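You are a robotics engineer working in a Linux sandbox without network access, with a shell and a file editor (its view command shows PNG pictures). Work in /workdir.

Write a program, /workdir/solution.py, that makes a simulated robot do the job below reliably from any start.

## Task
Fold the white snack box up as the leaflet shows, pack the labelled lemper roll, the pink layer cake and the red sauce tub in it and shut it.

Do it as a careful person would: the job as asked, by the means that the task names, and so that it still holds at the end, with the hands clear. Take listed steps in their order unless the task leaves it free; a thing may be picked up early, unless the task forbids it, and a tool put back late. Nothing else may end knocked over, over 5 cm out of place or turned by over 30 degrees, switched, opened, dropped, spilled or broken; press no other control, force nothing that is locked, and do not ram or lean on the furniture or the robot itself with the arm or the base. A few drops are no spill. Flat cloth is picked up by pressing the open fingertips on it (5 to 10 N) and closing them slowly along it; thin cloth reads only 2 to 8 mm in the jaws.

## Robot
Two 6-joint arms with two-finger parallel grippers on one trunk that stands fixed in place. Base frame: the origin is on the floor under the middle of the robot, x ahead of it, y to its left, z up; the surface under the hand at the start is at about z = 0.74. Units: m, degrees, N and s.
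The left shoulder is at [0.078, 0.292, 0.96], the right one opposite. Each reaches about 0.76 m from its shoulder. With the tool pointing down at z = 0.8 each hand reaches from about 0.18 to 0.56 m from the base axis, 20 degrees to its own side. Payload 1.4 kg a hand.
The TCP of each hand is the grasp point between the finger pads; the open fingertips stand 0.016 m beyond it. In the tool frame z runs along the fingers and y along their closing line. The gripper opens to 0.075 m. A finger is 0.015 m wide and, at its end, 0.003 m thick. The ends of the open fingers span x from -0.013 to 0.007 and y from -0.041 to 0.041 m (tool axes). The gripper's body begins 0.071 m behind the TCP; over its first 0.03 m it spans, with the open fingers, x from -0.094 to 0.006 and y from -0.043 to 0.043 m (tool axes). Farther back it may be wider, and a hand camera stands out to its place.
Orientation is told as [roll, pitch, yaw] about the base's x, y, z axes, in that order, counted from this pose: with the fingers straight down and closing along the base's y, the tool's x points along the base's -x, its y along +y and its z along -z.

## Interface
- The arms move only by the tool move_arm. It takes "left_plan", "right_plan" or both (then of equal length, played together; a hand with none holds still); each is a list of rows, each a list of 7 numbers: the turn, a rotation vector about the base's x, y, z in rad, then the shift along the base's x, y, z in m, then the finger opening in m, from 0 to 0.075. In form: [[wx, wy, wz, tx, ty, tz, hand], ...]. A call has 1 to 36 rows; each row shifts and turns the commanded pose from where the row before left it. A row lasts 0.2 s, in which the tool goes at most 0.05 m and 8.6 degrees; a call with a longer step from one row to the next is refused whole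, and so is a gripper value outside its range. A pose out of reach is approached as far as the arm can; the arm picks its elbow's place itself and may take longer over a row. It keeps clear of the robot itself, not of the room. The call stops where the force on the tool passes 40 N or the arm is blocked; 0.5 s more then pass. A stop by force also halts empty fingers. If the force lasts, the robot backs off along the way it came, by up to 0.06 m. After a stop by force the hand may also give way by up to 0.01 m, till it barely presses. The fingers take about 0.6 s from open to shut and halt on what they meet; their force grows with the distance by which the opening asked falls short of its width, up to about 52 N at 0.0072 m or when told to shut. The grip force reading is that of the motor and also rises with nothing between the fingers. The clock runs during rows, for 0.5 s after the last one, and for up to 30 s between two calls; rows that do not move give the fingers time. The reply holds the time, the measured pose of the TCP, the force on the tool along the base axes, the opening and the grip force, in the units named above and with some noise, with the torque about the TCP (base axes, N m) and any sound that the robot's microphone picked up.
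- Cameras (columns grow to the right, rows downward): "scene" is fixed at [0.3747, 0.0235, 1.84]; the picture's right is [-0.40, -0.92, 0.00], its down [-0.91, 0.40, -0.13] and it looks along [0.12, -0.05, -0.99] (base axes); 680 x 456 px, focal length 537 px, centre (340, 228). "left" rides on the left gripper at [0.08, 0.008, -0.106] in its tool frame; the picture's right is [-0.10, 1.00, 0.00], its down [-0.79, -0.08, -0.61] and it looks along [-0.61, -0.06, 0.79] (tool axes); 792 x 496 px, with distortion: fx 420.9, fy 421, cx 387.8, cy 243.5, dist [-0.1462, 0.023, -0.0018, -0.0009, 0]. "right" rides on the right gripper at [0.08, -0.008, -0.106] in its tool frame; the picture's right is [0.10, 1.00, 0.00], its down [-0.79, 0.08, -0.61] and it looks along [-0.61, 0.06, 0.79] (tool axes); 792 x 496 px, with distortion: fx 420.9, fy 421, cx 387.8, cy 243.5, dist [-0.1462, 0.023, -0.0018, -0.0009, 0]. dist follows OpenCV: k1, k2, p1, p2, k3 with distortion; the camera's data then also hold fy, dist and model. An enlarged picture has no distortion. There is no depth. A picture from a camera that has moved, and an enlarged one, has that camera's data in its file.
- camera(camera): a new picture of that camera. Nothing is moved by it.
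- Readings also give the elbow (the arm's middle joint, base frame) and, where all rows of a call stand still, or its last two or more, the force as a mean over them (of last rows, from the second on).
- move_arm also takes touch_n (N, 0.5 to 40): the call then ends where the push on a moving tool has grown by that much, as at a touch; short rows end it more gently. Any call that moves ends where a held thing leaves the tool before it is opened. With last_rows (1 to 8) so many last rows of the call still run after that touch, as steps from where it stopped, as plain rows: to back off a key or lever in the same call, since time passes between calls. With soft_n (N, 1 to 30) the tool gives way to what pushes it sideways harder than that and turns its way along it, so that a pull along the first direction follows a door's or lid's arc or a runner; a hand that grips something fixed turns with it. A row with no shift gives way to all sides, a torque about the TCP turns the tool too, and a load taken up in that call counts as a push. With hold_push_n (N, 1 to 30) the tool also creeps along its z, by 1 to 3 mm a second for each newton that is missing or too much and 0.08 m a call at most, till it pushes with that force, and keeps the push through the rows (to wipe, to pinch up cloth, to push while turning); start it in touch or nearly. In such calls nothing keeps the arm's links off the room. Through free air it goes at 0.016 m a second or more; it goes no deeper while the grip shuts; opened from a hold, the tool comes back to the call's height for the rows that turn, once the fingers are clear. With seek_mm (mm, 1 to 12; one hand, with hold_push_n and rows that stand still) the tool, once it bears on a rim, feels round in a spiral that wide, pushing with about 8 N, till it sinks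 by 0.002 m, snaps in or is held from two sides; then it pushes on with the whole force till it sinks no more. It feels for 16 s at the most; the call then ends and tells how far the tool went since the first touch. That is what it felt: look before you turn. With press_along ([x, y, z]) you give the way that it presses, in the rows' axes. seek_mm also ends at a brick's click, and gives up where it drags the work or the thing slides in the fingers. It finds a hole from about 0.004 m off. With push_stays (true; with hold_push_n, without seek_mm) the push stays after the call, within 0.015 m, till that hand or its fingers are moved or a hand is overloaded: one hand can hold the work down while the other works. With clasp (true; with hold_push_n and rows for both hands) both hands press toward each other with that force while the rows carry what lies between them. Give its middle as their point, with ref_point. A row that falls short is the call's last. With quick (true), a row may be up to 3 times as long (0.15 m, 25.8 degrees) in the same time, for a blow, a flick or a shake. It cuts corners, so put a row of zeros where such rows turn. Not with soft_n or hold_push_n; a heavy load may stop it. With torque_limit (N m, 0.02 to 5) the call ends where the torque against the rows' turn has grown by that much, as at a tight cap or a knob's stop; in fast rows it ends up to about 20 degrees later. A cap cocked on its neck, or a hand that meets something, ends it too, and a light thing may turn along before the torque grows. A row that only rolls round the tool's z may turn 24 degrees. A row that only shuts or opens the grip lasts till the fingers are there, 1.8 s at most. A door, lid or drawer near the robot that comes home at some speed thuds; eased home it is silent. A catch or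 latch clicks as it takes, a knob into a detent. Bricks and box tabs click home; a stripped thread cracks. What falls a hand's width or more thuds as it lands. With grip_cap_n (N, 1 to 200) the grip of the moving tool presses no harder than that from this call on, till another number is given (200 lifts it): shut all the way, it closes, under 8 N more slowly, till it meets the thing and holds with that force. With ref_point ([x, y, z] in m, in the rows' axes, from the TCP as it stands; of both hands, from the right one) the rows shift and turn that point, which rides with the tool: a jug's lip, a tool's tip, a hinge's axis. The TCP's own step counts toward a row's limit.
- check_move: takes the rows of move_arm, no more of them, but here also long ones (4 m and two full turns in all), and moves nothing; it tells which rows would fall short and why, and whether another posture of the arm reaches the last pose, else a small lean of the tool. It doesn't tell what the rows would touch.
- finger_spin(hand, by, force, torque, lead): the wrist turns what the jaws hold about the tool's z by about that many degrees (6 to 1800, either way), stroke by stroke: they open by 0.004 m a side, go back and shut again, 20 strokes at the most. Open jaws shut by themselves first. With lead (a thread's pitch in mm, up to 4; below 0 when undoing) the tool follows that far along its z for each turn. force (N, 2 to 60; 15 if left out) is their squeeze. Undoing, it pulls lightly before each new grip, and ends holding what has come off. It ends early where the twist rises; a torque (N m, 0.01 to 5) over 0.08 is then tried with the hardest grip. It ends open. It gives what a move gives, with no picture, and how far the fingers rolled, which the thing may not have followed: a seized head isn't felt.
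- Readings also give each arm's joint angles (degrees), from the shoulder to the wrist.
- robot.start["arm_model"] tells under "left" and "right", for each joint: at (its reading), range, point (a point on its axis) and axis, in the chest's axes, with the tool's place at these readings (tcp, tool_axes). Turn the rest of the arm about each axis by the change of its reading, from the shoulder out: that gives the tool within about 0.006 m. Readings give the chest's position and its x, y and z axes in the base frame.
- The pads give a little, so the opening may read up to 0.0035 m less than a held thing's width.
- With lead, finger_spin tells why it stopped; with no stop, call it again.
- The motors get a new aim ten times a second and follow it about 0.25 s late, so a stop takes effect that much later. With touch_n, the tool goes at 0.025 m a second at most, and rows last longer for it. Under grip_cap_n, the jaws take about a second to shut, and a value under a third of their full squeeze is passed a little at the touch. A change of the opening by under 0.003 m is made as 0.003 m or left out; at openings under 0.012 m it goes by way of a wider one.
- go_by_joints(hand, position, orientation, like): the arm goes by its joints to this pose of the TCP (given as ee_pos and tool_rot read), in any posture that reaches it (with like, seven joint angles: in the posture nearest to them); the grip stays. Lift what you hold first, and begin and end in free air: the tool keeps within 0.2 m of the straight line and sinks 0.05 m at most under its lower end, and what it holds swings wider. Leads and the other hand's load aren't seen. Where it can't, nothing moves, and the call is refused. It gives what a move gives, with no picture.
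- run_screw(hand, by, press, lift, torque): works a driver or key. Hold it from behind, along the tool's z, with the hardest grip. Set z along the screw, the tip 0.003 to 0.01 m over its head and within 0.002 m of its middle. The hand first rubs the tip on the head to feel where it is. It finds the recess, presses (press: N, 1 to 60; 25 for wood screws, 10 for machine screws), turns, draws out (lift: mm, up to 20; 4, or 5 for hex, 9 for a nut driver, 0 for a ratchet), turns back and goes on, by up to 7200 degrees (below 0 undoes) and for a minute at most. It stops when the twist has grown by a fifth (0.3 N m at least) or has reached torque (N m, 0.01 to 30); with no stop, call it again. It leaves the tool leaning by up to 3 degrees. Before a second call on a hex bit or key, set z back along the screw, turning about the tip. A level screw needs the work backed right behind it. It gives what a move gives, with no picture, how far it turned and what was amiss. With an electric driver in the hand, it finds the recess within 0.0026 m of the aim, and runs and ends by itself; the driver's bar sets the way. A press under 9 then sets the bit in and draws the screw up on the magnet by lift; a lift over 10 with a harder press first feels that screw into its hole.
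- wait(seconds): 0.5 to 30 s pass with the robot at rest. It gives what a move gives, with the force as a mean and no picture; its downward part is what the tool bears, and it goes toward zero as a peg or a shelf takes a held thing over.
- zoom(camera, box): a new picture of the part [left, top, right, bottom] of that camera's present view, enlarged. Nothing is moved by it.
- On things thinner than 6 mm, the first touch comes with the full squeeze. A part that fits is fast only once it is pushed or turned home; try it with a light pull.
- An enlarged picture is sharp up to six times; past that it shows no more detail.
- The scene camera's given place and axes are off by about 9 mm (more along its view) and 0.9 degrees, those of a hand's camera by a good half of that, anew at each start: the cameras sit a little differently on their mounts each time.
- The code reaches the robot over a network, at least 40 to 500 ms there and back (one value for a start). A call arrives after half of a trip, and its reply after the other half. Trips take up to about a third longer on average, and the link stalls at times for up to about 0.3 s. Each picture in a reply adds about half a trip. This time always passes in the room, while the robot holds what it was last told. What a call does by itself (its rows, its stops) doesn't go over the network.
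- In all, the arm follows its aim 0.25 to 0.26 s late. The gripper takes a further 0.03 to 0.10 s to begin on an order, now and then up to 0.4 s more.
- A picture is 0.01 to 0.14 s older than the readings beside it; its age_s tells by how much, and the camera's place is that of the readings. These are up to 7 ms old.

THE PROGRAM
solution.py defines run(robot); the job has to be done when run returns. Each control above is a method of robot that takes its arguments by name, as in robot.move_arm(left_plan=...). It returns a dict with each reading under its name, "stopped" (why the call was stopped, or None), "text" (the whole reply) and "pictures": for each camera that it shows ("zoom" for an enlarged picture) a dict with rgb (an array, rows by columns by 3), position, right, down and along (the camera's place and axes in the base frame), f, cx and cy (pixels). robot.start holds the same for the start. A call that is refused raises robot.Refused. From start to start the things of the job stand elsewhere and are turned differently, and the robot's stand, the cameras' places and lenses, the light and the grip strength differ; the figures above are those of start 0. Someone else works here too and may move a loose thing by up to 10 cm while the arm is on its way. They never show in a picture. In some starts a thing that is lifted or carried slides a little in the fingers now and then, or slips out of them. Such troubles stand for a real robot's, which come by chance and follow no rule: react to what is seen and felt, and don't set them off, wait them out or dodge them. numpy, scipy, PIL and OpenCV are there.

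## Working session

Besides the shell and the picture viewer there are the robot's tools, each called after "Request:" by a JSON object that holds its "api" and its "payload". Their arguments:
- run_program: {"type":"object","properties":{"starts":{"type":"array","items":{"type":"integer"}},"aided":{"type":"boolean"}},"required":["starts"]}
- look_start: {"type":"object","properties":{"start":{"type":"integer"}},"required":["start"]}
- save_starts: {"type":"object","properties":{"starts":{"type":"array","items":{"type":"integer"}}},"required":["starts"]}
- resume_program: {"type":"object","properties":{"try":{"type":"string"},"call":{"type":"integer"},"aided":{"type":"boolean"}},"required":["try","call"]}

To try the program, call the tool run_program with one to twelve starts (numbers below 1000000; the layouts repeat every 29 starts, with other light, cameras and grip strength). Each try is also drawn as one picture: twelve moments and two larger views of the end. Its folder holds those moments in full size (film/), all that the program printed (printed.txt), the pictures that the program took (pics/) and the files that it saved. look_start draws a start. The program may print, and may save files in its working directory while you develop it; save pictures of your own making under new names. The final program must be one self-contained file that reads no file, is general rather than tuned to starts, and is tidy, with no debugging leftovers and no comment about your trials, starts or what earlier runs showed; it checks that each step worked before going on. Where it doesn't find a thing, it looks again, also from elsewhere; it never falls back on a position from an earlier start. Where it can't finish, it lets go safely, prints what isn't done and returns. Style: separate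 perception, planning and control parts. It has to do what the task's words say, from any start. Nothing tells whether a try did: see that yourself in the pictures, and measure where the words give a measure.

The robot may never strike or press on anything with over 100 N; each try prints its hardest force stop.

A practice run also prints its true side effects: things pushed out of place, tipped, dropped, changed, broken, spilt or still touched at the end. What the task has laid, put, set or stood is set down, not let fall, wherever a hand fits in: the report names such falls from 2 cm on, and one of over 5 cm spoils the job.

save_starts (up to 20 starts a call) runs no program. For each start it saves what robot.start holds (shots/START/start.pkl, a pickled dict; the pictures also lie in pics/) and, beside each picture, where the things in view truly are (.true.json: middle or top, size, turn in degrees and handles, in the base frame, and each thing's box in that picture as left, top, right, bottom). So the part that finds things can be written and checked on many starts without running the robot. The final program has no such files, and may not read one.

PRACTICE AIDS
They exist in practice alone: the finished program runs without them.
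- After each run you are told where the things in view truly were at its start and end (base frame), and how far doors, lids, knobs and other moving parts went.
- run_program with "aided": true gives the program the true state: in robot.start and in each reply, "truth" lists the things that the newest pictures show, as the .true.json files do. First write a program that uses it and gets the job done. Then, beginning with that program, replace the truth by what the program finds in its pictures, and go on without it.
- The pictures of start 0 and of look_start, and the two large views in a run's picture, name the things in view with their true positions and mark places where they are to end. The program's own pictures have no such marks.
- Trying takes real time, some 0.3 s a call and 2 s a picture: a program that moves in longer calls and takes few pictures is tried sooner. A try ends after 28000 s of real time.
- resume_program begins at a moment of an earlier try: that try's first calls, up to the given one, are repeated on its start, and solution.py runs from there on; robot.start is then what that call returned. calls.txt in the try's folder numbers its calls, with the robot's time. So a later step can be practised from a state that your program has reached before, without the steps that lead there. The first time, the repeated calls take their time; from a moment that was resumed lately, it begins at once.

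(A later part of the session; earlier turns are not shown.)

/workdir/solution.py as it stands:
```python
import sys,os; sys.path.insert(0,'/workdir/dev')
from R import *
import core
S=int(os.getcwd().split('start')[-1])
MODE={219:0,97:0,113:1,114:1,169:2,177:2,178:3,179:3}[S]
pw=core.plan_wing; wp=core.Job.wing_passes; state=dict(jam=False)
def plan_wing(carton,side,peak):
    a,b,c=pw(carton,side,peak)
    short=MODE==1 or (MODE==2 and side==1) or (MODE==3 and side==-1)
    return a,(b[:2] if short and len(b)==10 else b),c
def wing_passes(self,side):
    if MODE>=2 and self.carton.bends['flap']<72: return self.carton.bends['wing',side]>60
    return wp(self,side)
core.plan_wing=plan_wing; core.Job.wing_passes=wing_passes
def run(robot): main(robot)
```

Request:
{"api": "run_program", "payload": {"starts": [219,97,113,114,169,177,178,179], "aided": true}}

```text
start 219: the program ran to its end; ended at 348 s after 232 calls; force stops 0; side effects: none; picture: runs/115_start219/film.png
truly, at the start (base frame, m): white snack box middle [0.476, -0.036, 0.741], turned 35.0 degrees; labelled lemper roll middle [0.491, 0.357, 0.757], turned 178.0 degrees; white snack box inside top [0.473, -0.033, 0.743], turned 35.0 degrees; pink layer cake middle [0.54, 0.252, 0.751], turned 40.0 degrees; red sauce tub middle [0.473, -0.343, 0.753], turned -113.0 degrees; white snack box left wall top middle [0.339, -0.131, 0.741], turned to -0.0 degrees (shut 90.0, open 0.0); white snack box left inner wall middle [0.31, -0.152, 0.741], turned to -0.0 degrees (shut 90.0, open 0.0); white snack box left outer wall middle [0.368, -0.111, 0.741], turned to -0.0 degrees (shut 90.0, open 0.0); white snack box left back ear middle [0.322, -0.03, 0.741], turned to 0.0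 degrees (shut 90.0, open 0.0); white snack box tuck flap middle [0.318, 0.19, 0.741], turned to -0.0 degrees (shut 90.0, open 0.0); white snack box left front ear middle [0.428, -0.182, 0.741], turned to -0.0 degrees (shut 90.0, open 0.0); white snack box lid middle [0.369, 0.117, 0.741], turned to -0.0 degrees (shut 90.0, open 0.0); white snack box left lid wing middle [0.277, 0.054, 0.741], turned to 0.0 degrees (shut 90.0, open 0.0); white snack box back wall middle [0.422, 0.041, 0.741], turned to -0.0 degrees (shut 90.0, open 0.0); white snack box right lid wing middle [0.46, 0.181, 0.741], turned to 0.0 degrees (shut 90.0, open 0.0); white snack box front wall middle [0.529, -0.113, 0.741], turned to 0.0 degrees (shut 90.0, open 0.0)
truly, at the end (base frame, m): white snack box middle [0.397, -0.075, 0.766], turned -84.0 degrees; labelled lemper roll middle [0.493, 0.397, 0.757], turned -167.0 degrees; white snack box inside top [0.402, -0.074, 0.766], turned -84.0 degrees; pink layer cake middle [0.573, 0.318, 0.751], turned 2.0 degrees; red sauce tub middle [0.46, -0.425, 0.753], turned 141.0 degrees; white snack box right front ear middle [0.356, -0.202, 0.821], turned to 0.0 degrees (shut 90.0, open 0.0); white snack box front wall middle [0.344, -0.08, 0.822], turned to 71.7 degrees (shut 90.0, open 0.0); white snack box left front ear middle [0.331, 0.042, 0.821], turned to 0.0 degrees (shut 90.0, open 0.0); white snack box left inner wall middle [0.377, 0.126, 0.766], turned to 0.0 degrees (shut 90.0, open 0.0); white snack box left wall top middle [0.38, 0.091, 0.766], turned to -0.0 degrees (shut 90.0, open 0.0); white snack box right outer wall middle [0.411, -0.205, 0.766], turned to 0.0 degrees (shut 90.0, open 0.0); white snack box left outer wall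 middle [0.384, 0.056, 0.766], turned to 0.0 degrees (shut 90.0, open 0.0); white snack box right wall top middle [0.415, -0.241, 0.766], turned to -0.0 degrees (shut 90.0, open 0.0); white snack box right inner wall middle [0.418, -0.276, 0.766], turned to 0.0 degrees (shut 90.0, open 0.0); white snack box left back ear middle [0.472, 0.056, 0.742], turned to 0.0 degrees (shut 90.0, open 0.0); white snack box right back ear middle [0.497, -0.187, 0.742], turned to 0.1 degrees (shut 90.0, open 0.0)
truly, parts that move: white snack box left wall top turns from 90 (shut) to 0 (open) degrees: -0 at the start, -0 to -0 on the way, -0 at the end; white snack box left inner wall turns from 90 (shut) to 0 (open) degrees: -0 at the start, -0 to -0 on the way, 0 at the end; white snack box left outer wall turns from 90 (shut) to 0 (open) degrees: -0 at the start, -0 to 2.5 on the way, 0 at the end; white snack box left back ear turns from 90 (shut) to 0 (open) degrees: 0 at the start, -0.9 to 0 on the way, 0 at the end; white snack box tuck flap turns from 90 (shut) to 0 (open) degrees: -0 at the start, -0 to 0.6 on the way, 0.6 at the end; white snack box left front ear turns from 90 (shut) to 0 (open) degrees: -0 at the start, -0 to -0 on the way, 0 at the end; white snack box lid turns from 90 (shut) to 0 (open) degrees: -0 at the start, -1.1 to 0.5 on the way, -1.1 at the end; white snack box left lid wing turns from 90 (shut) to 0 (open) degrees: 0 at the start, 0 to 0.2 on the way, 0.1 at the end
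FAILED in 2 raise the front and back walls at call 230: Setback('the box is not to be seen') | setbacks 4 | lid=-1.1? flap=0.6?

start 97: the program ran to its end; ended at 756 s after 444 calls; force stops 1, the hardest at 40 N; side effects: none; picture: runs/115_start97/film.png
truly, at the start (base frame, m): white snack box middle [0.456, 0.023, 0.741], turned 123.0 degrees; labelled lemper roll middle [0.246, 0.284, 0.757], turned 25.0 degrees; white snack box inside top [0.453, 0.021, 0.743], turned 123.0 degrees; pink layer cake middle [0.537, 0.332, 0.751], turned 115.0 degrees; red sauce tub middle [0.28, -0.288, 0.753], turned 53.0 degrees; white snack box lid middle [0.299, -0.077, 0.741], turned to -0.0 degrees (shut 90.0, open 0.0); white snack box right inner wall middle [0.347, 0.194, 0.741], turned to 0.0 degrees (shut 90.0, open 0.0); white snack box right wall top middle [0.366, 0.164, 0.741], turned to 0.0 degrees (shut 90.0, open 0.0); white snack box right lid wing middle [0.239, 0.016, 0.741], turned to 0.0 degrees (shut 90.0, open 0.0); white snack box tuck flap middle [0.225, -0.125, 0.741], turned to -0.0 degrees (shut 90.0, open 0.0); white snack box right outer wall middle [0.386, 0.134, 0.741], turned to 0.0 degrees (shut 90.0, open 0.0); white snack box back wall middle [0.377, -0.027, 0.741], turned to -0.0 degrees (shut 90.0, open 0.0); white snack box right back ear middle [0.312, 0.077, 0.741], turned to 0.0 degrees (shut 90.0, open 0.0); white snack box right front ear middle [0.468, 0.176, 0.741], turned to -0.0 degrees (shut 90.0, open 0.0); white snack box left lid wing middle [0.359, -0.171, 0.741], turned to 0.0 degrees (shut 90.0, open 0.0); white snack box left back ear middle [0.444, -0.13, 0.741], turned to 0.0 degrees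 (shut 90.0, open 0.0)
truly, at the end (base frame, m): white snack box middle [0.419, 0.014, 0.741], turned -85.0 degrees; white snack box left wall top middle [0.411, 0.109, 0.807], turned to 85.9 degrees (shut 90.0, open 0.0); white snack box left front ear middle [0.377, 0.106, 0.773], turned to 89.5 degrees (shut 90.0, open 0.0); white snack box left outer wall middle [0.411, 0.112, 0.774], turned to 89.6 degrees (shut 90.0, open 0.0); white snack box left inner wall middle [0.411, 0.105, 0.775], turned to 93.5 degrees (shut 90.0, open 0.0); white snack box right wall top middle [0.427, -0.081, 0.807], turned to 87.8 degrees (shut 90.0, open 0.0); white snack box left lid wing middle [0.412, 0.101, 0.78], turned to 89.4 degrees (shut 90.0, open 0.0); white snack box right lid wing middle [0.427, -0.073, 0.78], turned to 90.9 degrees (shut 90.0, open 0.0); white snack box right outer wall middle [0.428, -0.084, 0.774], turned to 89.6 degrees (shut 90.0, open 0.0); white snack box right inner wall middle [0.427, -0.077, 0.775], turned to 91.5 degrees (shut 90.0, open 0.0); white snack box lid middle [0.42, 0.014, 0.804], turned to 91.0 degrees (shut 90.0, open 0.0); white snack box front wall middle [0.358, 0.008, 0.774], turned to 89.2 degrees (shut 90.0, open 0.0); white snack box tuck flap middle [0.361, 0.009, 0.773], turned to 88.6 degrees (shut 90.0, open 0.0)
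truly, parts that move: white snack box lid turns from 90 (shut) to 0 (open) degrees: -0 at the start, -4.6 to 91.1 on the way, 91 at the end; white snack box right inner wall turns from 90 (shut) to 0 (open) degrees: 0 at the start, -0.1 to 122.4 on the way, 91.5 at the end; white snack box right wall top turns from 90 (shut) to 0 (open) degrees: 0 at the start, 0 to 90.5 on the way, 87.8 at the end; white snack box right lid wing turns from 90 (shut) to 0 (open) degrees: 0 at the start, 0 to 172 on the way, 90.9 at the end; white snack box tuck flap turns from 90 (shut) to 0 (open) degrees: -0 at the start, -0 to 134.5 on the way, 88.6 at the end; white snack box right outer wall turns from 90 (shut) to 0 (open) degrees: 0 at the start, 0 to 90.4 on the way, 89.6 at the end; white snack box back wall turns from 90 (shut) to 0 (open) degrees: -0 at the start, -0 to 139.1 on the way, 91.2 at the end; white snack box right back ear turns from 90 (shut) to 0 (open) degrees: 0 at the start, -0.1 to 112.4 on the way, 89.5 at the end
ok | setbacks 1 | lid=91.0 flap=88.6?

start 113: the program ran to its end; ended at 1017 s after 492 calls; force stops 1, the hardest at 40 N; side effects: none; picture: runs/115_start113/film.png
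truly, at the start (base frame, m): white snack box middle [0.392, -0.144, 0.741], turned -100.0 degrees; labelled lemper roll middle [0.442, 0.226, 0.757], turned 92.0 degrees; white snack box inside top [0.396, -0.144, 0.743], turned -100.0 degrees; pink layer cake middle [0.619, 0.158, 0.751], turned 97.0 degrees; red sauce tub middle [0.482, -0.462, 0.753], turned 95.0 degrees; white snack box front wall middle [0.299, -0.128, 0.741], turned to 0.0 degrees (shut 90.0, open 0.0); white snack box right outer wall middle [0.37, -0.273, 0.741], turned to 0.0 degrees (shut 90.0, open 0.0); white snack box right front ear middle [0.28, -0.249, 0.741], turned to -0.0 degrees (shut 90.0, open 0.0); white snack box right wall top middle [0.364, -0.308, 0.741], turned to 0.0 degrees (shut 90.0, open 0.0); white snack box back wall middle [0.485, -0.16, 0.741], turned to -0.0 degrees (shut 90.0, open 0.0); white snack box right back ear middle [0.463, -0.28, 0.741], turned to 0.0 degrees (shut 90.0, open 0.0); white snack box right inner wall middle [0.358, -0.343, 0.741], turned to 0.0 degrees (shut 90.0, open 0.0); white snack box left front ear middle [0.321, -0.007, 0.741], turned to -0.0 degrees (shut 90.0, open 0.0); white snack box left outer wall middle [0.414, -0.015, 0.741], turned to 0.0 degrees (shut 90.0, open 0.0); white snack box left back ear middle [0.504, -0.039, 0.741], turned to 0.0 degrees (shut 90.0, open 0.0); white snack box left wall top middle [0.42, 0.021, 0.741], turned to 0.0 degrees (shut 90.0, open 0.0)
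truly, at the end (base frame, m): white snack box middle [0.43, -0.006, 0.741], turned -90.0 degrees; white snack box left wall top middle [0.43, 0.089, 0.807], turned to 87.6 degrees (shut 90.0, open 0.0); white snack box left front ear middle [0.396, 0.089, 0.773], turned to 89.5 degrees (shut 90.0, open 0.0); white snack box right wall top middle [0.43, -0.101, 0.807], turned to 88.0 degrees (shut 90.0, open 0.0); white snack box right front ear middle [0.396, -0.101, 0.773], turned to 89.5 degrees (shut 90.0, open 0.0); white snack box left outer wall middle [0.43, 0.093, 0.774], turned to 89.6 degrees (shut 90.0, open 0.0); white snack box left inner wall middle [0.43, 0.085, 0.775], turned to 91.7 degrees (shut 90.0, open 0.0); white snack box left lid wing middle [0.431, 0.08, 0.78], turned to 92.4 degrees (shut 90.0, open 0.0); white snack box right outer wall middle [0.43, -0.104, 0.774], turned to 89.6 degrees (shut 90.0, open 0.0); white snack box right inner wall middle [0.43, -0.097, 0.775], turned to 91.3 degrees (shut 90.0, open 0.0); white snack box right lid wing middle [0.431, -0.093, 0.78], turned to 89.1 degrees (shut 90.0, open 0.0); white snack box front wall middle [0.368, -0.006, 0.774], turned to 89.2 degrees (shut 90.0, open 0.0); white snack box tuck flap middle [0.371, -0.006, 0.773], turned to 88.6 degrees (shut 90.0, open 0.0); white snack box lid middle [0.43, -0.006, 0.804], turned to 91.0 degrees (shut 90.0, open 0.0)
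truly, parts that move: white snack box front wall turns from 90 (shut) to 0 (open) degrees: 0 at the start, -1.6 to 117.1 on the way, 89.2 at the end; white snack box right outer wall turns from 90 (shut) to 0 (open) degrees: 0 at the start, 0 to 90.4 on the way, 89.6 at the end; white snack box right front ear turns from 90 (shut) to 0 (open) degrees: -0 at the start, -0 to 91.3 on the way, 89.5 at the end; white snack box right wall top turns from 90 (shut) to 0 (open) degrees: 0 at the start, 0 to 90.5 on the way, 88 at the end; white snack box back wall turns from 90 (shut) to 0 (open) degrees: -0 at the start, -0 to 138.4 on the way, 91.2 at the end; white snack box right back ear turns from 90 (shut) to 0 (open) degrees: 0 at the start, -1.5 to 117.6 on the way, 89.5 at the end; white snack box right inner wall turns from 90 (shut) to 0 (open) degrees: 0 at the start, 0 to 113.6 on the way, 91.3 at the end; white snack box left front ear turns from 90 (shut) to 0 (open) degrees: -0 at the start, -0 to 91.2 on the way, 89.5 at the end
ok | setbacks 5 | lid=91.0? flap=88.6?

start 114: the program ran to its end; ended at 707 s after 369 calls; force stops 0; side effects: none; picture: runs/115_start114/film.png
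truly, at the start (base frame, m): white snack box middle [0.463, -0.175, 0.741], turned -132.0 degrees; labelled lemper roll middle [0.467, 0.205, 0.757], turned 39.0 degrees; white snack box inside top [0.465, -0.177, 0.743], turned -132.0 degrees; pink layer cake middle [0.49, 0.307, 0.751], turned 168.0 degrees; red sauce tub middle [0.527, -0.486, 0.753], turned 107.0 degrees; white snack box right front ear middle [0.312, -0.204, 0.741], turned to -0.0 degrees (shut 90.0, open 0.0); white snack box right outer wall middle [0.375, -0.272, 0.741], turned to 0.0 degrees (shut 90.0, open 0.0); white snack box right wall top middle [0.351, -0.299, 0.741], turned to 0.0 degrees (shut 90.0, open 0.0); white snack box right inner wall middle [0.328, -0.325, 0.741], turned to 0.0 degrees (shut 90.0, open 0.0); white snack box front wall middle [0.393, -0.112, 0.741], turned to 0.0 degrees (shut 90.0, open 0.0); white snack box right back ear middle [0.45, -0.328, 0.741], turned to 0.0 degrees (shut 90.0, open 0.0); white snack box back wall middle [0.533, -0.237, 0.741], turned to -0.0 degrees (shut 90.0, open 0.0); white snack box left front ear middle [0.475, -0.022, 0.741], turned to -0.0 degrees (shut 90.0, open 0.0); white snack box left outer wall middle [0.55, -0.077, 0.741], turned to 0.0 degrees (shut 90.0, open 0.0); white snack box right lid wing middle [0.528, -0.382, 0.741], turned to 0.0 degrees (shut 90.0, open 0.0); white snack box lid middle [0.601, -0.299, 0.741], turned to -0.0 degrees (shut 90.0, open 0.0)
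truly, at the end (base frame, m): white snack box middle [0.425, 0.009, 0.741], turned -85.0 degrees; white snack box left wall top middle [0.417, 0.104, 0.807], turned to 89.0 degrees (shut 90.0, open 0.0); white snack box left front ear middle [0.382, 0.101, 0.773], turned to 89.5 degrees (shut 90.0, open 0.0); white snack box right front ear middle [0.399, -0.088, 0.773], turned to 89.5 degrees (shut 90.0, open 0.0); white snack box right wall top middle [0.433, -0.086, 0.807], turned to 88.1 degrees (shut 90.0, open 0.0); white snack box left outer wall middle [0.416, 0.108, 0.774], turned to 89.6 degrees (shut 90.0, open 0.0); white snack box left inner wall middle [0.417, 0.1, 0.775], turned to 90.4 degrees (shut 90.0, open 0.0); white snack box right outer wall middle [0.433, -0.089, 0.774], turned to 89.6 degrees (shut 90.0, open 0.0); white snack box left lid wing middle [0.418, 0.096, 0.78], turned to 89.1 degrees (shut 90.0, open 0.0); white snack box right inner wall middle [0.433, -0.082, 0.775], turned to 91.2 degrees (shut 90.0, open 0.0); white snack box right lid wing middle [0.433, -0.078, 0.78], turned to 89.5 degrees (shut 90.0, open 0.0); white snack box front wall middle [0.363, 0.004, 0.774], turned to 89.2 degrees (shut 90.0, open 0.0); white snack box tuck flap middle [0.366, 0.004, 0.773], turned to 88.6 degrees (shut 90.0, open 0.0)
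truly, parts that move: white snack box right front ear turns from 90 (shut) to 0 (open) degrees: -0 at the start, -0 to 91.7 on the way, 89.5 at the end; white snack box right outer wall turns from 90 (shut) to 0 (open) degrees: 0 at the start, 0 to 90.2 on the way, 89.6 at the end; white snack box right wall top turns from 90 (shut) to 0 (open) degrees: 0 at the start, -0.1 to 90.5 on the way, 88.1 at the end; white snack box right inner wall turns from 90 (shut) to 0 (open) degrees: 0 at the start, 0 to 111.7 on the way, 91.2 at the end; white snack box front wall turns from 90 (shut) to 0 (open) degrees: 0 at the start, -7.2 to 117.1 on the way, 89.2 at the end; white snack box right back ear turns from 90 (shut) to 0 (open) degrees: 0 at the start, 0 to 119 on the way, 89.5 at the end; white snack box back wall turns from 90 (shut) to 0 (open) degrees: -0 at the start, -0 to 139.2 on the way, 91.1 at the end; white snack box left front ear turns from 90 (shut) to 0 (open) degrees: -0 at the start, -0.3 to 91.3 on the way, 89.5 at the end
ok | setbacks 0 | lid=91.0? flap=88.6

start 169: the program ran to its end; ended at 103 s after 146 calls; force stops 0; side effects: none; picture: runs/115_start169/film.png
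truly, at the start (base frame, m): white snack box middle [0.46, -0.228, 0.741], turned -72.0 degrees; labelled lemper roll middle [0.509, 0.155, 0.757], turned 0.0 degrees; white snack box inside top [0.464, -0.226, 0.743], turned -72.0 degrees; pink layer cake middle [0.685, 0.034, 0.751], turned -47.0 degrees; red sauce tub middle [0.491, -0.54, 0.753], turned 104.0 degrees; white snack box front wall middle [0.371, -0.257, 0.741], turned to 0.0 degrees (shut 90.0, open 0.0); white snack box right front ear middle [0.41, -0.373, 0.741], turned to -0.0 degrees (shut 90.0, open 0.0); white snack box left front ear middle [0.334, -0.14, 0.741], turned to -0.0 degrees (shut 90.0, open 0.0); white snack box right outer wall middle [0.501, -0.352, 0.741], turned to 0.0 degrees (shut 90.0, open 0.0); white snack box left outer wall middle [0.42, -0.103, 0.741], turned to 0.0 degrees (shut 90.0, open 0.0); white snack box right wall top middle [0.512, -0.386, 0.741], turned to 0.0 degrees (shut 90.0, open 0.0); white snack box left wall top middle [0.409, -0.069, 0.741], turned to 0.0 degrees (shut 90.0, open 0.0); white snack box back wall middle [0.55, -0.199, 0.741], turned to -0.0 degrees (shut 90.0, open 0.0); white snack box right inner wall middle [0.523, -0.42, 0.741], turned to 0.0 degrees (shut 90.0, open 0.0); white snack box left inner wall middle [0.398, -0.035, 0.741], turned to 0.0 degrees (shut 90.0, open 0.0); white snack box right back ear middle [0.586, -0.316, 0.741], turned to 0.0 degrees (shut 90.0, open 0.0)
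truly, at the end (base frame, m): white snack box middle [0.46, -0.228, 0.741], turned -72.0 degrees; labelled lemper roll middle [0.555, 0.351, 0.757], turned 7.0 degrees; white snack box inside top [0.464, -0.226, 0.743], turned -72.0 degrees; pink layer cake middle [0.779, 0.016, 0.751], turned -52.0 degrees; red sauce tub middle [0.491, -0.54, 0.753], turned 104.0 degrees; white snack box right front ear middle [0.41, -0.373, 0.741], turned to -0.0 degrees (shut 90.0, open 0.0); white snack box front wall middle [0.371, -0.257, 0.741], turned to 0.0 degrees (shut 90.0, open 0.0); white snack box right outer wall middle [0.501, -0.352, 0.741], turned to 0.0 degrees (shut 90.0, open 0.0); white snack box right wall top middle [0.512, -0.386, 0.741], turned to 0.0 degrees (shut 90.0, open 0.0); white snack box right inner wall middle [0.523, -0.42, 0.741], turned to 0.0 degrees (shut 90.0, open 0.0); white snack box left front ear middle [0.334, -0.14, 0.741], turned to -0.0 degrees (shut 90.0, open 0.0); white snack box right back ear middle [0.586, -0.316, 0.741], turned to 0.0 degrees (shut 90.0, open 0.0); white snack box left outer wall middle [0.42, -0.103, 0.741], turned to 0.0 degrees (shut 90.0, open 0.0); white snack box back wall middle [0.55, -0.199, 0.741], turned to -0.0 degrees (shut 90.0, open 0.0); white snack box left wall top middle [0.409, -0.069, 0.741], turned to 0.0 degrees (shut 90.0, open 0.0); white snack box left inner wall middle [0.398, -0.035, 0.741], turned to 0.0 degrees (shut 90.0, open 0.0)
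truly, parts that move: white snack box front wall turns from 90 (shut) to 0 (open) degrees: 0 at the start, 0 to 0 on the way, 0 at the end; white snack box right front ear turns from 90 (shut) to 0 (open) degrees: -0 at the start, -0 to -0 on the way, -0 at the end; white snack box left front ear turns from 90 (shut) to 0 (open) degrees: -0 at the start, -0 to -0 on the way, -0 at the end; white snack box right outer wall turns from 90 (shut) to 0 (open) degrees: 0 at the start, 0 to 0 on the way, 0 at the end; white snack box left outer wall turns from 90 (shut) to 0 (open) degrees: 0 at the start, 0 to 0 on the way, 0 at the end; white snack box right wall top turns from 90 (shut) to 0 (open) degrees: 0 at the start, 0 to 0 on the way, 0 at the end; white snack box left wall top turns from 90 (shut) to 0 (open) degrees: 0 at the start, 0 to 0 on the way, 0 at the end; white snack box back wall turns from 90 (shut) to 0 (open) degrees: -0 at the start, -0 to -0 on the way, -0 at the end
FAILED in 1 lay the blank out at call 144: Setback('the layer cake cannot be moved aside') | setbacks 24 | lid=-0.0? flap=-0.0?

start 177: the program ran to its end; ended at 750 s after 361 calls; force stops 0; side effects: none; picture: runs/115_start177/film.png
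truly, at the start (base frame, m): white snack box middle [0.321, -0.121, 0.741], turned -111.0 degrees; labelled lemper roll middle [0.46, 0.319, 0.757], turned -119.0 degrees; white snack box inside top [0.325, -0.122, 0.743], turned -111.0 degrees; pink layer cake middle [0.229, 0.192, 0.751], turned -141.0 degrees; red sauce tub middle [0.331, -0.39, 0.753], turned 122.0 degrees; white snack box left inner wall middle [0.395, 0.067, 0.741], turned to 0.0 degrees (shut 90.0, open 0.0); white snack box left front ear middle [0.28, 0.027, 0.741], turned to -0.0 degrees (shut 90.0, open 0.0); white snack box left wall top middle [0.382, 0.034, 0.741], turned to 0.0 degrees (shut 90.0, open 0.0); white snack box left outer wall middle [0.369, 0.001, 0.741], turned to 0.0 degrees (shut 90.0, open 0.0); white snack box right outer wall middle [0.273, -0.243, 0.741], turned to 0.0 degrees (shut 90.0, open 0.0); white snack box left back ear middle [0.452, -0.041, 0.741], turned to 0.0 degrees (shut 90.0, open 0.0); white snack box right wall top middle [0.26, -0.276, 0.741], turned to 0.0 degrees (shut 90.0, open 0.0); white snack box right front ear middle [0.19, -0.201, 0.741], turned to -0.0 degrees (shut 90.0, open 0.0); white snack box front wall middle [0.234, -0.087, 0.741], turned to 0.0 degrees (shut 90.0, open 0.0); white snack box right back ear middle [0.363, -0.269, 0.741], turned to 0.0 degrees (shut 90.0, open 0.0); white snack box right inner wall middle [0.247, -0.309, 0.741], turned to 0.0 degrees (shut 90.0, open 0.0)
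truly, at the end (base frame, m): white snack box middle [0.437, 0.011, 0.741], turned -87.0 degrees; white snack box left wall top middle [0.432, 0.106, 0.807], turned to 88.2 degrees (shut 90.0, open 0.0); white snack box left front ear middle [0.398, 0.104, 0.773], turned to 89.5 degrees (shut 90.0, open 0.0); white snack box right front ear middle [0.408, -0.086, 0.773], turned to 89.5 degrees (shut 90.0, open 0.0); white snack box right wall top middle [0.443, -0.084, 0.807], turned to 88.0 degrees (shut 90.0, open 0.0); white snack box left outer wall middle [0.432, 0.109, 0.774], turned to 89.6 degrees (shut 90.0, open 0.0); white snack box left inner wall middle [0.432, 0.102, 0.775], turned to 91.2 degrees (shut 90.0, open 0.0); white snack box right outer wall middle [0.443, -0.087, 0.774], turned to 89.6 degrees (shut 90.0, open 0.0); white snack box left lid wing middle [0.433, 0.097, 0.78], turned to 92.0 degrees (shut 90.0, open 0.0); white snack box right inner wall middle [0.443, -0.08, 0.775], turned to 91.3 degrees (shut 90.0, open 0.0); white snack box right lid wing middle [0.443, -0.076, 0.78], turned to 89.1 degrees (shut 90.0, open 0.0); white snack box front wall middle [0.376, 0.007, 0.774], turned to 89.2 degrees (shut 90.0, open 0.0); white snack box tuck flap middle [0.379, 0.008, 0.773], turned to 88.6 degrees (shut 90.0, open 0.0); white snack box lid middle [0.438, 0.011, 0.804], turned to 91.0 degrees (shut 90.0, open 0.0)
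truly, parts that move: white snack box left inner wall turns from 90 (shut) to 0 (open) degrees: 0 at the start, 0 to 110.3 on the way, 91.2 at the end; white snack box left front ear turns from 90 (shut) to 0 (open) degrees: -0 at the start, -0 to 91.2 on the way, 89.5 at the end; white snack box left wall top turns from 90 (shut) to 0 (open) degrees: 0 at the start, 0 to 91.9 on the way, 88.2 at the end; white snack box left outer wall turns from 90 (shut) to 0 (open) degrees: 0 at the start, -1.8 to 90.1 on the way, 89.6 at the end; white snack box right outer wall turns from 90 (shut) to 0 (open) degrees: 0 at the start, 0 to 90.3 on the way, 89.6 at the end; white snack box left back ear turns from 90 (shut) to 0 (open) degrees: 0 at the start, -2.9 to 89.7 on the way, 89.6 at the end; white snack box right wall top turns from 90 (shut) to 0 (open) degrees: 0 at the start, 0 to 90.4 on the way, 88 at the end; white snack box right front ear turns from 90 (shut) to 0 (open) degrees: -0 at the start, -0 to 91.4 on the way, 89.5 at the end
ok | setbacks 0 | lid=91.0? flap=88.6?

start 178: the program ran to its end; ended at 625 s after 310 calls; force stops 0; side effects: sb box left back ear is still touched; sb box right side is still touched; sb box right inner is still touched; sb box left inner is still touched; picture: runs/115_start178/film.png
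truly, at the start (base frame, m): white snack box middle [0.437, -0.146, 0.741], turned -152.0 degrees; labelled lemper roll middle [0.506, 0.13, 0.757], turned 96.0 degrees; white snack box inside top [0.439, -0.149, 0.743], turned -152.0 degrees; pink layer cake middle [0.65, 0.2, 0.751], turned -111.0 degrees; red sauce tub middle [0.35, -0.476, 0.753], turned -108.0 degrees; white snack box right wall top middle [0.29, -0.223, 0.741], turned to 0.0 degrees (shut 90.0, open 0.0); white snack box right inner wall middle [0.259, -0.24, 0.741], turned to 0.0 degrees (shut 90.0, open 0.0); white snack box right outer wall middle [0.321, -0.207, 0.741], turned to 0.0 degrees (shut 90.0, open 0.0); white snack box right back ear middle [0.372, -0.285, 0.741], turned to 0.0 degrees (shut 90.0, open 0.0); white snack box right front ear middle [0.286, -0.121, 0.741], turned to -0.0 degrees (shut 90.0, open 0.0); white snack box right lid wing middle [0.426, -0.363, 0.741], turned to 0.0 degrees (shut 90.0, open 0.0); white snack box back wall middle [0.481, -0.229, 0.741], turned to -0.0 degrees (shut 90.0, open 0.0); white snack box front wall middle [0.394, -0.063, 0.741], turned to 0.0 degrees (shut 90.0, open 0.0); white snack box lid middle [0.524, -0.311, 0.741], turned to -0.0 degrees (shut 90.0, open 0.0); white snack box tuck flap middle [0.566, -0.389, 0.741], turned to -0.0 degrees (shut 90.0, open 0.0); white snack box left back ear middle [0.589, -0.171, 0.741], turned to 0.0 degrees (shut 90.0, open 0.0)
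truly, at the end (base frame, m): white snack box middle [0.422, 0.005, 0.742], turned -89.0 degrees; labelled lemper roll middle [0.552, 0.341, 0.757], turned -176.0 degrees; white snack box inside top [0.426, 0.005, 0.743], turned -89.0 degrees; pink layer cake middle [0.556, 0.436, 0.751], turned -135.0 degrees; red sauce tub middle [0.35, -0.476, 0.753], turned -108.0 degrees; white snack box left back ear middle [0.455, 0.1, 0.773], turned to 90.2 degrees (shut 90.0, open 0.0); white snack box right front ear middle [0.389, -0.091, 0.773], turned to 90.0 degrees (shut 90.0, open 0.0); white snack box right wall top middle [0.423, -0.089, 0.807], turned to 86.9 degrees (shut 90.0, open 0.0); white snack box right inner wall middle [0.423, -0.087, 0.775], turned to 93.5 degrees (shut 90.0, open 0.0); white snack box right outer wall middle [0.423, -0.093, 0.774], turned to 90.4 degrees (shut 90.0, open 0.0); white snack box left outer wall middle [0.42, 0.131, 0.758], turned to 31.1 degrees (shut 90.0, open 0.0); white snack box left front ear middle [0.386, 0.099, 0.773], turned to 91.3 degrees (shut 90.0, open 0.0); white snack box right back ear middle [0.458, -0.09, 0.773], turned to 90.0 degrees (shut 90.0, open 0.0); white snack box left wall top middle [0.42, 0.16, 0.778], turned to 32.7 degrees (shut 90.0, open 0.0); white snack box left inner wall middle [0.42, 0.152, 0.812], turned to 43.2 degrees (shut 90.0, open 0.0); white snack box left lid wing middle [0.485, 0.117, 0.867], turned to -0.5 degrees (shut 90.0, open 0.0)
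truly, parts that move: white snack box right wall top turns from 90 (shut) to 0 (open) degrees: 0 at the start, 0 to 90.9 on the way, 86.9 at the end; white snack box right inner wall turns from 90 (shut) to 0 (open) degrees: 0 at the start, 0 to 111.7 on the way, 93.5 at the end; white snack box right outer wall turns from 90 (shut) to 0 (open) degrees: 0 at the start, 0 to 90.4 on the way, 90.4 at the end; white snack box right back ear turns from 90 (shut) to 0 (open) degrees: 0 at the start, -1.5 to 115.9 on the way, 90 at the end; white snack box right front ear turns from 90 (shut) to 0 (open) degrees: -0 at the start, -0 to 91.5 on the way, 90 at the end; white snack box right lid wing turns from 90 (shut) to 0 (open) degrees: 0 at the start, 0 to 1.5 on the way, 1.4 at the end; white snack box back wall turns from 90 (shut) to 0 (open) degrees: -0 at the start, -0 to 138.8 on the way, 89.2 at the end; white snack box front wall turns from 90 (shut) to 0 (open) degrees: 0 at the start, -4.4 to 117.3 on the way, 89.1 at the end
FAILED in 9 roll the second side wall in at call 308: Setback('a side wall is not between the fingers') | setbacks 5 | lid=-0.6? flap=0.8?

start 179: the program ran to its end; ended at 730 s after 369 calls; force stops 0; side effects: none; picture: runs/115_start179/film.png
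truly, at the start (base frame, m): white snack box middle [0.445, -0.192, 0.741], turned -10.0 degrees; labelled lemper roll middle [0.243, 0.081, 0.757], turned -167.0 degrees; white snack box inside top [0.446, -0.188, 0.743], turned -10.0 degrees; pink layer cake middle [0.246, 0.202, 0.751], turned -154.0 degrees; red sauce tub middle [0.401, -0.572, 0.753], turned 132.0 degrees; white snack box left lid wing middle [0.369, 0.012, 0.741], turned to 0.0 degrees (shut 90.0, open 0.0); white snack box left front ear middle [0.308, -0.261, 0.741], turned to -0.0 degrees (shut 90.0, open 0.0); white snack box left back ear middle [0.341, -0.079, 0.741], turned to 0.0 degrees (shut 90.0, open 0.0); white snack box left wall top middle [0.281, -0.162, 0.741], turned to 0.0 degrees (shut 90.0, open 0.0); white snack box left outer wall middle [0.316, -0.169, 0.741], turned to 0.0 degrees (shut 90.0, open 0.0); white snack box left inner wall middle [0.246, -0.156, 0.741], turned to 0.0 degrees (shut 90.0, open 0.0); white snack box front wall middle [0.429, -0.284, 0.741], turned to 0.0 degrees (shut 90.0, open 0.0); white snack box lid middle [0.478, -0.008, 0.741], turned to -0.0 degrees (shut 90.0, open 0.0); white snack box back wall middle [0.462, -0.099, 0.741], turned to -0.0 degrees (shut 90.0, open 0.0); white snack box tuck flap middle [0.493, 0.079, 0.741], turned to -0.0 degrees (shut 90.0, open 0.0); white snack box right front ear middle [0.55, -0.304, 0.741], turned to -0.0 degrees (shut 90.0, open 0.0)
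truly, at the end (base frame, m): white snack box middle [0.427, 0.006, 0.741], turned -87.0 degrees; white snack box left wall top middle [0.422, 0.101, 0.807], turned to 87.3 degrees (shut 90.0, open 0.0); white snack box left front ear middle [0.388, 0.099, 0.773], turned to 89.5 degrees (shut 90.0, open 0.0); white snack box left outer wall middle [0.422, 0.104, 0.774], turned to 89.6 degrees (shut 90.0, open 0.0); white snack box right wall top middle [0.431, -0.089, 0.807], turned to 87.5 degrees (shut 90.0, open 0.0); white snack box right front ear middle [0.397, -0.091, 0.773], turned to 89.5 degrees (shut 90.0, open 0.0); white snack box left inner wall middle [0.422, 0.097, 0.775], turned to 92.1 degrees (shut 90.0, open 0.0); white snack box left lid wing middle [0.423, 0.093, 0.78], turned to 89.1 degrees (shut 90.0, open 0.0); white snack box right outer wall middle [0.432, -0.093, 0.774], turned to 89.6 degrees (shut 90.0, open 0.0); white snack box right inner wall middle [0.431, -0.085, 0.775], turned to 91.9 degrees (shut 90.0, open 0.0); white snack box right lid wing middle [0.431, -0.08, 0.78], turned to 91.4 degrees (shut 90.0, open 0.0); white snack box front wall middle [0.365, 0.003, 0.774], turned to 89.2 degrees (shut 90.0, open 0.0); white snack box tuck flap middle [0.368, 0.003, 0.773], turned to 88.5 degrees (shut 90.0, open 0.0); white snack box lid middle [0.427, 0.006, 0.804], turned to 91.1 degrees (shut 90.0, open 0.0)
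truly, parts that move: white snack box left lid wing turns from 90 (shut) to 0 (open) degrees: 0 at the start, 0 to 159.2 on the way, 89.1 at the end; white snack box left front ear turns from 90 (shut) to 0 (open) degrees: -0 at the start, -0 to 91 on the way, 89.5 at the end; white snack box left back ear turns from 90 (shut) to 0 (open) degrees: 0 at the start, -1.3 to 117.3 on the way, 89.6 at the end; white snack box left wall top turns from 90 (shut) to 0 (open) degrees: 0 at the start, 0 to 90.3 on the way, 87.3 at the end; white snack box left outer wall turns from 90 (shut) to 0 (open) degrees: 0 at the start, 0 to 90.5 on the way, 89.6 at the end; white snack box left inner wall turns from 90 (shut) to 0 (open) degrees: 0 at the start, 0 to 122.8 on the way, 92.1 at the end; white snack box front wall turns from 90 (shut) to 0 (open) degrees: 0 at the start, -3.6 to 117.2 on the way, 89.2 at the end; white snack box lid turns from 90 (shut) to 0 (open) degrees: -0 at the start, -4.4 to 91.1 on the way, 91.1 at the end
ok | setbacks 0 | lid=91.1? flap=88.5?
```

```bash
cd /workdir; cp /tmp/solution109.py solution.py; sed -n '/== 2/,$p' runs/115_start219/log.txt | cut -c1-230; echo; grep -h "measured w" runs/115_*/log.txt | cut -c1-60
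```

```text
== 2 raise the front and back walls
[43s 0.83 w365]#145 looked box d(-4,-8,-1) | 
[44s 0.83 w333][45r 0.85 w149]#151 edge l(-30,87,4)F(0,-1,-21)o74 r(-36,-126,0)F(0,5,-3)o30 box d(-5,-9,-1) | 
#153 raised l(-29,87,5)F(0,-3,-21)o74 r(-37,-29,165)F(-0,5,-6)o30 box d(-4,21,-1) tilt58 | front=8.9 back=58.1 be-=-0.9 o-=2.5
[46r 0.63 w175]#156 tilt 19.155412406597502 l(-30,88,4)F(0,-0,-21)o74 r(17,-119,98)F(-1,-0,0)o50 box d(-5,-5,-1) tilt19 | front=0.7 back=19.2 be-=0.0
#160 pinched r(38,-38,89)F(-0,-0,1)o2 box d(-4,7,-1) tilt41 | front=4.4 back=39.7 o+=0.9 o-=0.6
#162 overfolded r(-49,40,44)F(-0,-0,-1)o2 box d(-106,59,25) tilt15 | front=123.4 back=27.0
#165 front bent r(40,-70,15)F(0,-1,-3)o2 box d(-16,-37,16) | front=117.8 back=26.0
#166 turned r(-55,-108,15)F(-1,-0,1)o2 box d(-17,-57,-67) | front=75.0 back=23.2 o+=0.1
[47s 0.59 w299]#169 looked box d(5,-8,-1) | front=71.7
[48s 0.84 w334]#170 measured back 22.6 true back=23.2? box d(5,-8,-1) | 
!! check_bend:2110 < raise_walls:2385
#170 setback: a panel has sprung back to 23 degrees box d(5,-8,-1) | 
Trying again: a panel has sprung back to 23 degrees.
[49s 0.85 w334]#171 looked box d(5,-7,-1) | 
[50s 0.80 w127][51s 0.85 w336]#174 snacks [0.87] roll at [493 397] err(-4,7,0) z0 tilt0 open [74.4, 75.0]
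[52s 0.80 w127][53s 0.85 w334]#177 snacks [0.96] cake at [573 318] err(-3,9,1) z0 tilt0 open [74.4, 75.0]
[54s 0.80 w127][55s 0.85 w334]#180 snacks [0.93]  tub at [ 460 -425] err(12,10,0) z0 tilt0 open [74.4, 75.0]
[56s 0.80 w127][57s 0.85 w334]#182 blank box d(5,-8,-1) | 
[58s 0.13 w219 REJECTED]!! confirm_box:2100 < bring_blank:2301 < lay_out:2313 < raise_walls:2352
#185 setback: the box is not where it was l(-24,217,25)F(-0,-0,0)o0 r(206,-33,32)F(-0,-0,0)o24 box d(-1,-55,-21) tilt23 | lid=-1.1
Trying again: the box is not where it was.
[59s 0.10 w334 REJECTED][60s 0.50 w126][61s 0.34 w334 REJECTED][62r 0.21 w172 REJECTED][63s 0.48 w80][64s 0.29 w238 REJECTED][65l 0.12 w199 REJECTED][66r 0.23 w268 REJECTED]!! find_box:2085 < look_at_box:2092 < raise_walls:2350
#200 setback: the box is not to be seen l(-227,-3,210)F(-0,0,-0)o75 r(38,-143,207)F(0,-0,1)o75 box d(-1,-55,-21) tilt23 | 
Trying again: the box is not to be seen.
[67s 0.10 w334 REJECTED][68s 0.50 w126][69s 0.34 w334 REJECTED][70r 0.24 w156 REJECTED][71s 0.48 w80][72s 0.29 w240 REJECTED][73l 0.13 w200 REJECTED][74r 0.24 w266 REJECTED]!! find_box:2085 < look_at_box:2092 < raise_walls:2350
#215 setback: the box is not to be seen l(-227,-3,209)F(-0,0,1)o75 r(40,-141,208)F(-0,-0,1)o75 box d(-1,-55,-21) tilt23 | 
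Trying again: the box is not to be seen.
[75s 0.10 w334 REJECTED][76s 0.51 w126][77s 0.34 w334 REJECTED][78r 0.22 w155 REJECTED][79s 0.48 w82][80s 0.30 w239 REJECTED][81l 0.12 w202 REJECTED][82r 0.23 w271 REJECTED]!! find_box:2085 < look_at_box:2092 < raise_walls:2350 Se
#231 failed l(-229,-3,208)F(-0,0,1)o75 r(39,-141,207)F(0,-0,1)o75 box d(-1,-55,-21) tilt23 | 
END FAILED in 2 raise the front and back walls at call 230: Setback('the box is not to be seen') | front=71.7 back=23.5? lid=-1.1?

[99r 0.63 w145]#454 measured w+ 87.5 true w+=83.1 l(-89,-13,
[101l 0.70 w161]#465 measured w- 85.9 true w-=85.8 l(-139,17
[103l 0.70 w163]#472 measured w- 92.0 true w-=92.4 l(-139,18
[81r 0.56 w191]#321 measured w+ 84.5 true w+=82.2 l(-95,-10,
[83r 0.66 w191]#328 measured w+ 90.4 true w+=89.6 l(-94,-11,
[85l 0.74 w170]#339 measured w- 85.2 true w-=85.0 l(-139,21,
[87l 0.74 w162]#346 measured w- 89.1 true w-=89.1 l(-139,20,
[82r 0.65 w188]#413 measured w+ 90.6 true w+=91.0 l(-96,-8,5
[84l 0.73 w151]#424 measured w- 89.5 true w-=89.5 l(-140,19,
```

```bash
cd /workdir; grep -v "^\[" runs/115_start169/log.txt | cut -c1-200 | head -40; echo ------; sed -n '/== 8/,$p' runs/115_start178/log.txt | cut -c1-250
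```

```text
== 0 find the box and the snacks
MARK 0 call 29 t=36
side -1
== 1 lay the blank out
#36 seen 0.74 open [75.0, 75.0]
#38 seen 0.71 roll at [509 155] err(8,-20,-2) z0 tilt0 open [75.0, 75.0]
  NOTE 41 stopped in row 10 (left hand): the held thing left the tool; the commanded pose is now the measured one
#42 gripped roll at [508 155] err(10,-20,-4) z0 tilt0 open [54.0, 75.0]
#43 has force 2.8 share 0.38 open [54.0, 75.0]
#45 has force 3.1 share 0.40 roll at [556 351] err(-38,-216,-12) z15 tilt0 open [54.0, 75.0]
#47 set down roll at [554 351] err(-36,-216,-12) z0 tilt0 open [54.0, 75.0]
#51 snacks [0.77] roll at [555 351] err(18,-24,-2) z0 tilt0 open [75.0, 75.0]
#56 seen 0.52 cake at [729  26] err(-38,-19,-0) z0 tilt0 open [75.0, 75.0]
#58 seen 0.00 cake at [779  16] err(-58,-12,7) z0 tilt0 open [75.0, 75.0]
!! pick:2168 < move:2215 < move_aside:2249 < park:2242
#58 setback: the layer cake is not where it was r(98,-222,190)F(-0,0,0)o75 box d(-16,7,2) | 
Trying again: the layer cake is not where it was.
!! move_aside:2248 < park:2242
#63 setback: the layer cake cannot be moved aside r(98,-222,190)F(-0,0,0)o75 box d(-16,7,2) | 
Trying again: the layer cake cannot be moved aside.
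!! move_aside:2248 < park:2242
#66 setback: the layer cake cannot be moved aside r(98,-222,190)F(-0,0,0)o75 box d(-16,7,2) | 
Trying again: the layer cake cannot be moved aside.
!! move_aside:2248 < park:2242
#69 setback: the layer cake cannot be moved aside r(98,-222,190)F(-0,0,0)o75 box d(-16,7,2) | 
Trying again: the layer cake cannot be moved aside.
!! move_aside:2248 < park:2242 < persist:1989 < make_room:2257 < lay_out:2311
#72 setback: the layer cake cannot be moved aside r(98,-222,190)F(-0,0,0)o75 box d(-16,7,2) | 
Trying again: the layer cake cannot be moved aside.
!! move_aside:2248 < park:2242
#78 setback: the layer cake cannot be moved aside r(98,-222,190)F(-0,0,0)o75 box d(-16,7,2) | 
Trying again: the layer cake cannot be moved aside.
!! move_aside:2248 < park:2242
#81 setback: the layer cake cannot be moved aside r(98,-222,190)F(-0,0,0)o75 box d(-16,7,2) | 
Trying again: the layer cake cannot be moved aside.
!! move_aside:2248 < park:2242
#84 setback: the layer cake cannot be moved aside r(98,-222,190)F(-0,0,0)o75 box d(-16,7,2) | 
Trying again: the layer cake cannot be moved aside.
!! move_aside:2248 < park:2242
#87 setback: the layer cake cannot be moved aside r(98,-222,190)F(-0,0,0)o75 box d(-16,7,2) | 
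------
== 8 roll the first side wall in
[61s 0.83 w248]#199 looked l(-51,-61,38)F(1,0,-9)o2 r(172,123,104)F(0,-0,-0)o0 box d(-9,-8,1) | back=80.8 w+=1.5
      est/true be+ 93/85
#201 tilted l(-58,-62,46)F(-0,-0,1)o2 r(251,4,19)F(1,-0,1)o0 box d(-10,-9,1) tilt7 | front=88.0 back=80.1 o-=6.6
#204 laid over lag -0 l(-53,-60,38)F(1,0,-10)o2 r(39,1,73)F(1,0,-3)o72 box d(-11,-7,1) | front=89.4 be+=91.3 o+=86.6 r+=76.9 i+=17.5 o-=0.7
#205 tucked l(-53,-59,38)F(1,0,-10)o2 r(84,31,19)F(1,-0,2)o24 box d(-13,-5,3) | back=81.8 be+=89.5 o+=89.2 r+=67.0 i+=98.7
#206 shut 25 l(-53,-59,38)F(1,0,-10)o2 r(91,32,18)F(1,-1,2)o9 box d(-13,-4,3) | back=82.4 fe+=89.6 o+=90.0 r+=68.4 i+=111.5
#209 press l(-52,-59,38)F(1,0,-10)o2 r(90,-33,67)F(1,1,-26)o13 box d(-13,-4,3) | back=83.1 r+=70.0 i+=107.7
  NOTE 211 heard: click, click
#211 press l(-52,-58,38)F(1,0,-10)o2 r(89,-33,65)F(2,0,-25)o13 box d(-13,-4,3) | back=86.4 r+=88.7 i+=90.7
#213 press l(-52,-58,38)F(1,0,-10)o2 r(89,-32,66)F(1,0,-25)o13 box d(-13,-4,3) | back=87.7 r+=90.4 i+=89.1
#214 clicks 2 l(-52,-58,38)F(1,0,-10)o2 r(91,-33,66)F(1,1,-8)o9 box d(-13,-4,3) | 
MARK 8 call 214 t=413
== 9 roll the second side wall in
[62s 0.79 w240]#216 looked l(-86,-68,94)F(-0,-0,1)o21 r(94,-40,66)F(1,1,-8)o9 box d(-9,-8,1) | 
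#218 tilted l(-252,5,22)F(-1,-0,0)o0 r(105,-37,66)F(0,0,1)o9 box d(-5,-2,0) tilt7 | 
#221 laid over lag -3 l(-44,1,70)F(-0,-0,-2)o72 r(100,-38,66)F(-0,-0,-7)o9 box d(0,-3,-1) | o-=79.9 r-=90.3 i-=12.1
#223 tucked l(-80,27,40)F(2,12,-14)o64 r(102,-37,66)F(-1,-0,-7)o9 box d(6,5,-5) | fe-=89.7 be-=87.1 o-=66.2 r-=24.2 i-=93.4
#226 shut 50 l(-80,28,40)F(1,12,-13)o63 r(103,-37,66)F(-1,-0,-7)o9 box d(6,6,-5) | fe-=87.7 r-=21.2 i-=96.5
#229 press l(-83,-32,69)F(-2,1,-26)o62 r(103,-36,66)F(-1,-1,-7)o9 box d(6,6,-5) | 
#231 press l(-83,-31,70)F(-2,1,-26)o62 r(103,-36,66)F(-1,-1,-7)o9 box d(6,6,-5) | 
#233 press l(-84,-32,68)F(-2,1,-25)o62 r(102,-36,66)F(-1,-1,-7)o9 box d(6,6,-5) | 
#235 press l(-84,-31,69)F(-2,1,-26)o62 r(102,-36,66)F(-1,-1,-7)o9 box d(6,6,-5) | 
#237 press l(-84,-31,69)F(-2,1,-26)o62 r(102,-36,66)F(-1,-1,-7)o9 box d(6,6,-5) | 
!! roll_side_wall:2491 < <lambda>:2631
#237 setback: the tabs of a side wall did not click home l(-84,-31,69)F(-2,1,-26)o62 r(102,-36,66)F(-1,-1,-7)o9 box d(6,6,-5) | 
Trying again: the tabs of a side wall did not click home.
[63s 0.61 w348]#240 looked r(92,-41,66)F(-1,-0,-7)o9 box d(-8,-8,1) | i+=89.7 o-=45.0? r-=46.4? i-=56.8?
#242 tilted l(-253,3,24)F(0,0,-1)o0 r(98,-41,66)F(0,-1,2)o9 box d(-15,-13,3) tilt6 | o-=33.9 r-=35.3 i-=45.2
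#245 laid over lag -13 l(-51,-12,60)F(0,1,-2)o72 r(86,-43,67)F(0,0,-7)o9 box d(-17,-15,3) | o-=30.3
#247 tucked l(-88,34,21)F(0,-0,1)o25 r(86,-43,67)F(1,0,-7)o9 box d(-17,-15,3) | fe-=91.3 be-=116.0 o-=33.7 i-=46.2
#248 shut 25 l(-101,35,20)F(1,-0,1)o2 r(87,-43,66)F(0,-0,-7)o9 box d(-15,-12,2) | back=88.5 be-=90.4 o-=31.0 r-=33.4 i-=43.9
!! roll_side_wall:2481 < <lambda>:2631
#248 setback: a side wall is not between the fingers l(-101,35,20)F(1,-0,1)o2 r(87,-43,66)F(0,-0,-7)o9 box d(-15,-12,2) | 
Trying again: a side wall is not between the fingers.
[64s 0.65 w373]#253 looked box d(-9,-9,2) | lid=-0.8? r+=89.8 o-=34.5 r-=35.3 i-=45.2 w-=-0.5
      est/true o- 0/34, r- 0/35, i- 0/45
[65s 0.65 w375]#254 looked box d(-9,-9,2) | 
      est/true o- 0/34, r- 0/35, i- 0/45
[66s 0.61 w325][67s 0.61 w326]#260 looked r(90,-11,54)F(1,-4,-7)o9 box d(-8,-9,1) tilt1 | i+=90.6 be-=89.8
#262 tilted l(-253,8,22)F(-0,-0,-0)o0 r(100,-14,52)F(0,-2,1)o9 box d(-8,-11,1) tilt7 | 
#265 laid over lag -13 l(-51,-11,60)F(0,0,-1)o72 r(91,-13,54)F(0,-2,-9)o9 box d(-7,-12,1) | o-=26.0
#267 tucked l(-84,38,24)F(-0,-1,2)o31 r(91,-14,54)F(0,-2,-9)o9 box d(-7,-12,1) | o-=32.8 r-=34.6
#268 shut 25 l(-92,37,23)F(-0,-1,1)o2 r(91,-14,54)F(0,-2,-9)o9 box d(-7,-12,1) | o-=30.8 r-=32.8 i-=43.4
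!! roll_side_wall:2481 < <lambda>:2631
#268 setback: a side wall is not between the fingers l(-92,37,23)F(-0,-1,1)o2 r(91,-14,54)F(0,-2,-9)o9 box d(-7,-12,1) | 
Trying again: a side wall is not between the fingers.
[68s 0.65 w375]#273 looked box d(-8,-9,1) | r+=88.6 o-=33.8 r-=35.2 i-=45.2
      est/true o- 0/34, r- 0/35, i- 0/45
[69s 0.65 w375]#274 looked box d(-8,-9,1) | 
      est/true o- 0/34, r- 0/35, i- 0/45
[70s 0.61 w326][71s 0.61 w325]#280 looked r(90,-10,53)F(0,-1,-9)o9 box d(-8,-8,1) | i+=92.1
#282 tilted l(-255,5,20)F(-0,-0,0)o0 r(97,-11,52)F(0,-2,2)o9 box d(-11,-9,2) tilt7 | 
#285 laid over lag -12 l(-49,-10,61)F(-0,0,-2)o72 r(88,-10,53)F(0,-2,-8)o9 box d(-10,-9,1) | o-=28.3
#287 tucked l(-85,37,25)F(-0,-0,0)o30 r(88,-10,53)F(0,-2,-8)o9 box d(-10,-8,1) | o-=33.5
#288 shut 25 l(-95,36,23)F(0,0,0)o2 r(89,-10,53)F(0,-2,-8)o9 box d(-10,-8,1) | be-=90.4 o-=30.6 r-=33.2 i-=43.7
!! roll_side_wall:2481 < <lambda>:2631
#288 setback: a side wall is not between the fingers l(-95,36,23)F(0,0,0)o2 r(89,-10,53)F(0,-2,-8)o9 box d(-10,-8,1) | 
Trying again: a side wall is not between the fingers.
[72s 0.64 w375]#293 looked box d(-8,-9,2) | back=89.2? r+=87.0 o-=33.8 r-=35.2 i-=45.2
      est/true o- 0/34, r- 0/35, i- 0/45
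[73s 0.65 w378]#294 looked box d(-8,-9,2) | 
      est/true o- 0/34, r- 0/35, i- 0/45
[74s 0.61 w328][75s 0.61 w327]#300 looked r(90,-11,53)F(0,-1,-9)o9 box d(-8,-9,1) | i+=93.3 be-=89.8
#302 tilted l(-254,4,21)F(-0,-0,0)o0 r(98,-12,51)F(0,-2,2)o9 box d(-9,-10,2) tilt7 | 
#305 laid over lag -12 l(-51,-12,61)F(0,1,-2)o72 r(90,-11,52)F(0,-1,-9)o9 box d(-8,-10,1) | o-=26.6
#307 tucked l(-87,36,25)F(0,0,-0)o16 r(90,-11,52)F(0,-1,-9)o9 box d(-8,-10,1) | be-=100.3 o-=32.6 r-=34.5
#308 shut 25 l(-94,37,24)F(0,0,-0)o2 r(91,-11,52)F(0,-1,-9)o9 box d(-7,-9,1) | be-=90.2 o-=31.1 r-=32.7 i-=43.2
!! roll_side_wall:2481 < <lambda>:2631 Setback('a side wall is not between the fingers')
#309 failed l(-94,37,24)F(0,0,-0)o2 r(91,-11,52)F(0,-1,-9)o9 box d(-7,-9,1) | 
END FAILED in 9 roll the second side wall in at call 308: Setback('a side wall is not between the fingers') | front=89.1? back=89.2? flap=0.8? fe+=90.0 be+=90.0 o+=90.4 r+=86.9 i+=93.5 w+=1.4? fe-=91.3 be-=90.2 o-=31.1 r-=32.7 i-=43.2
```

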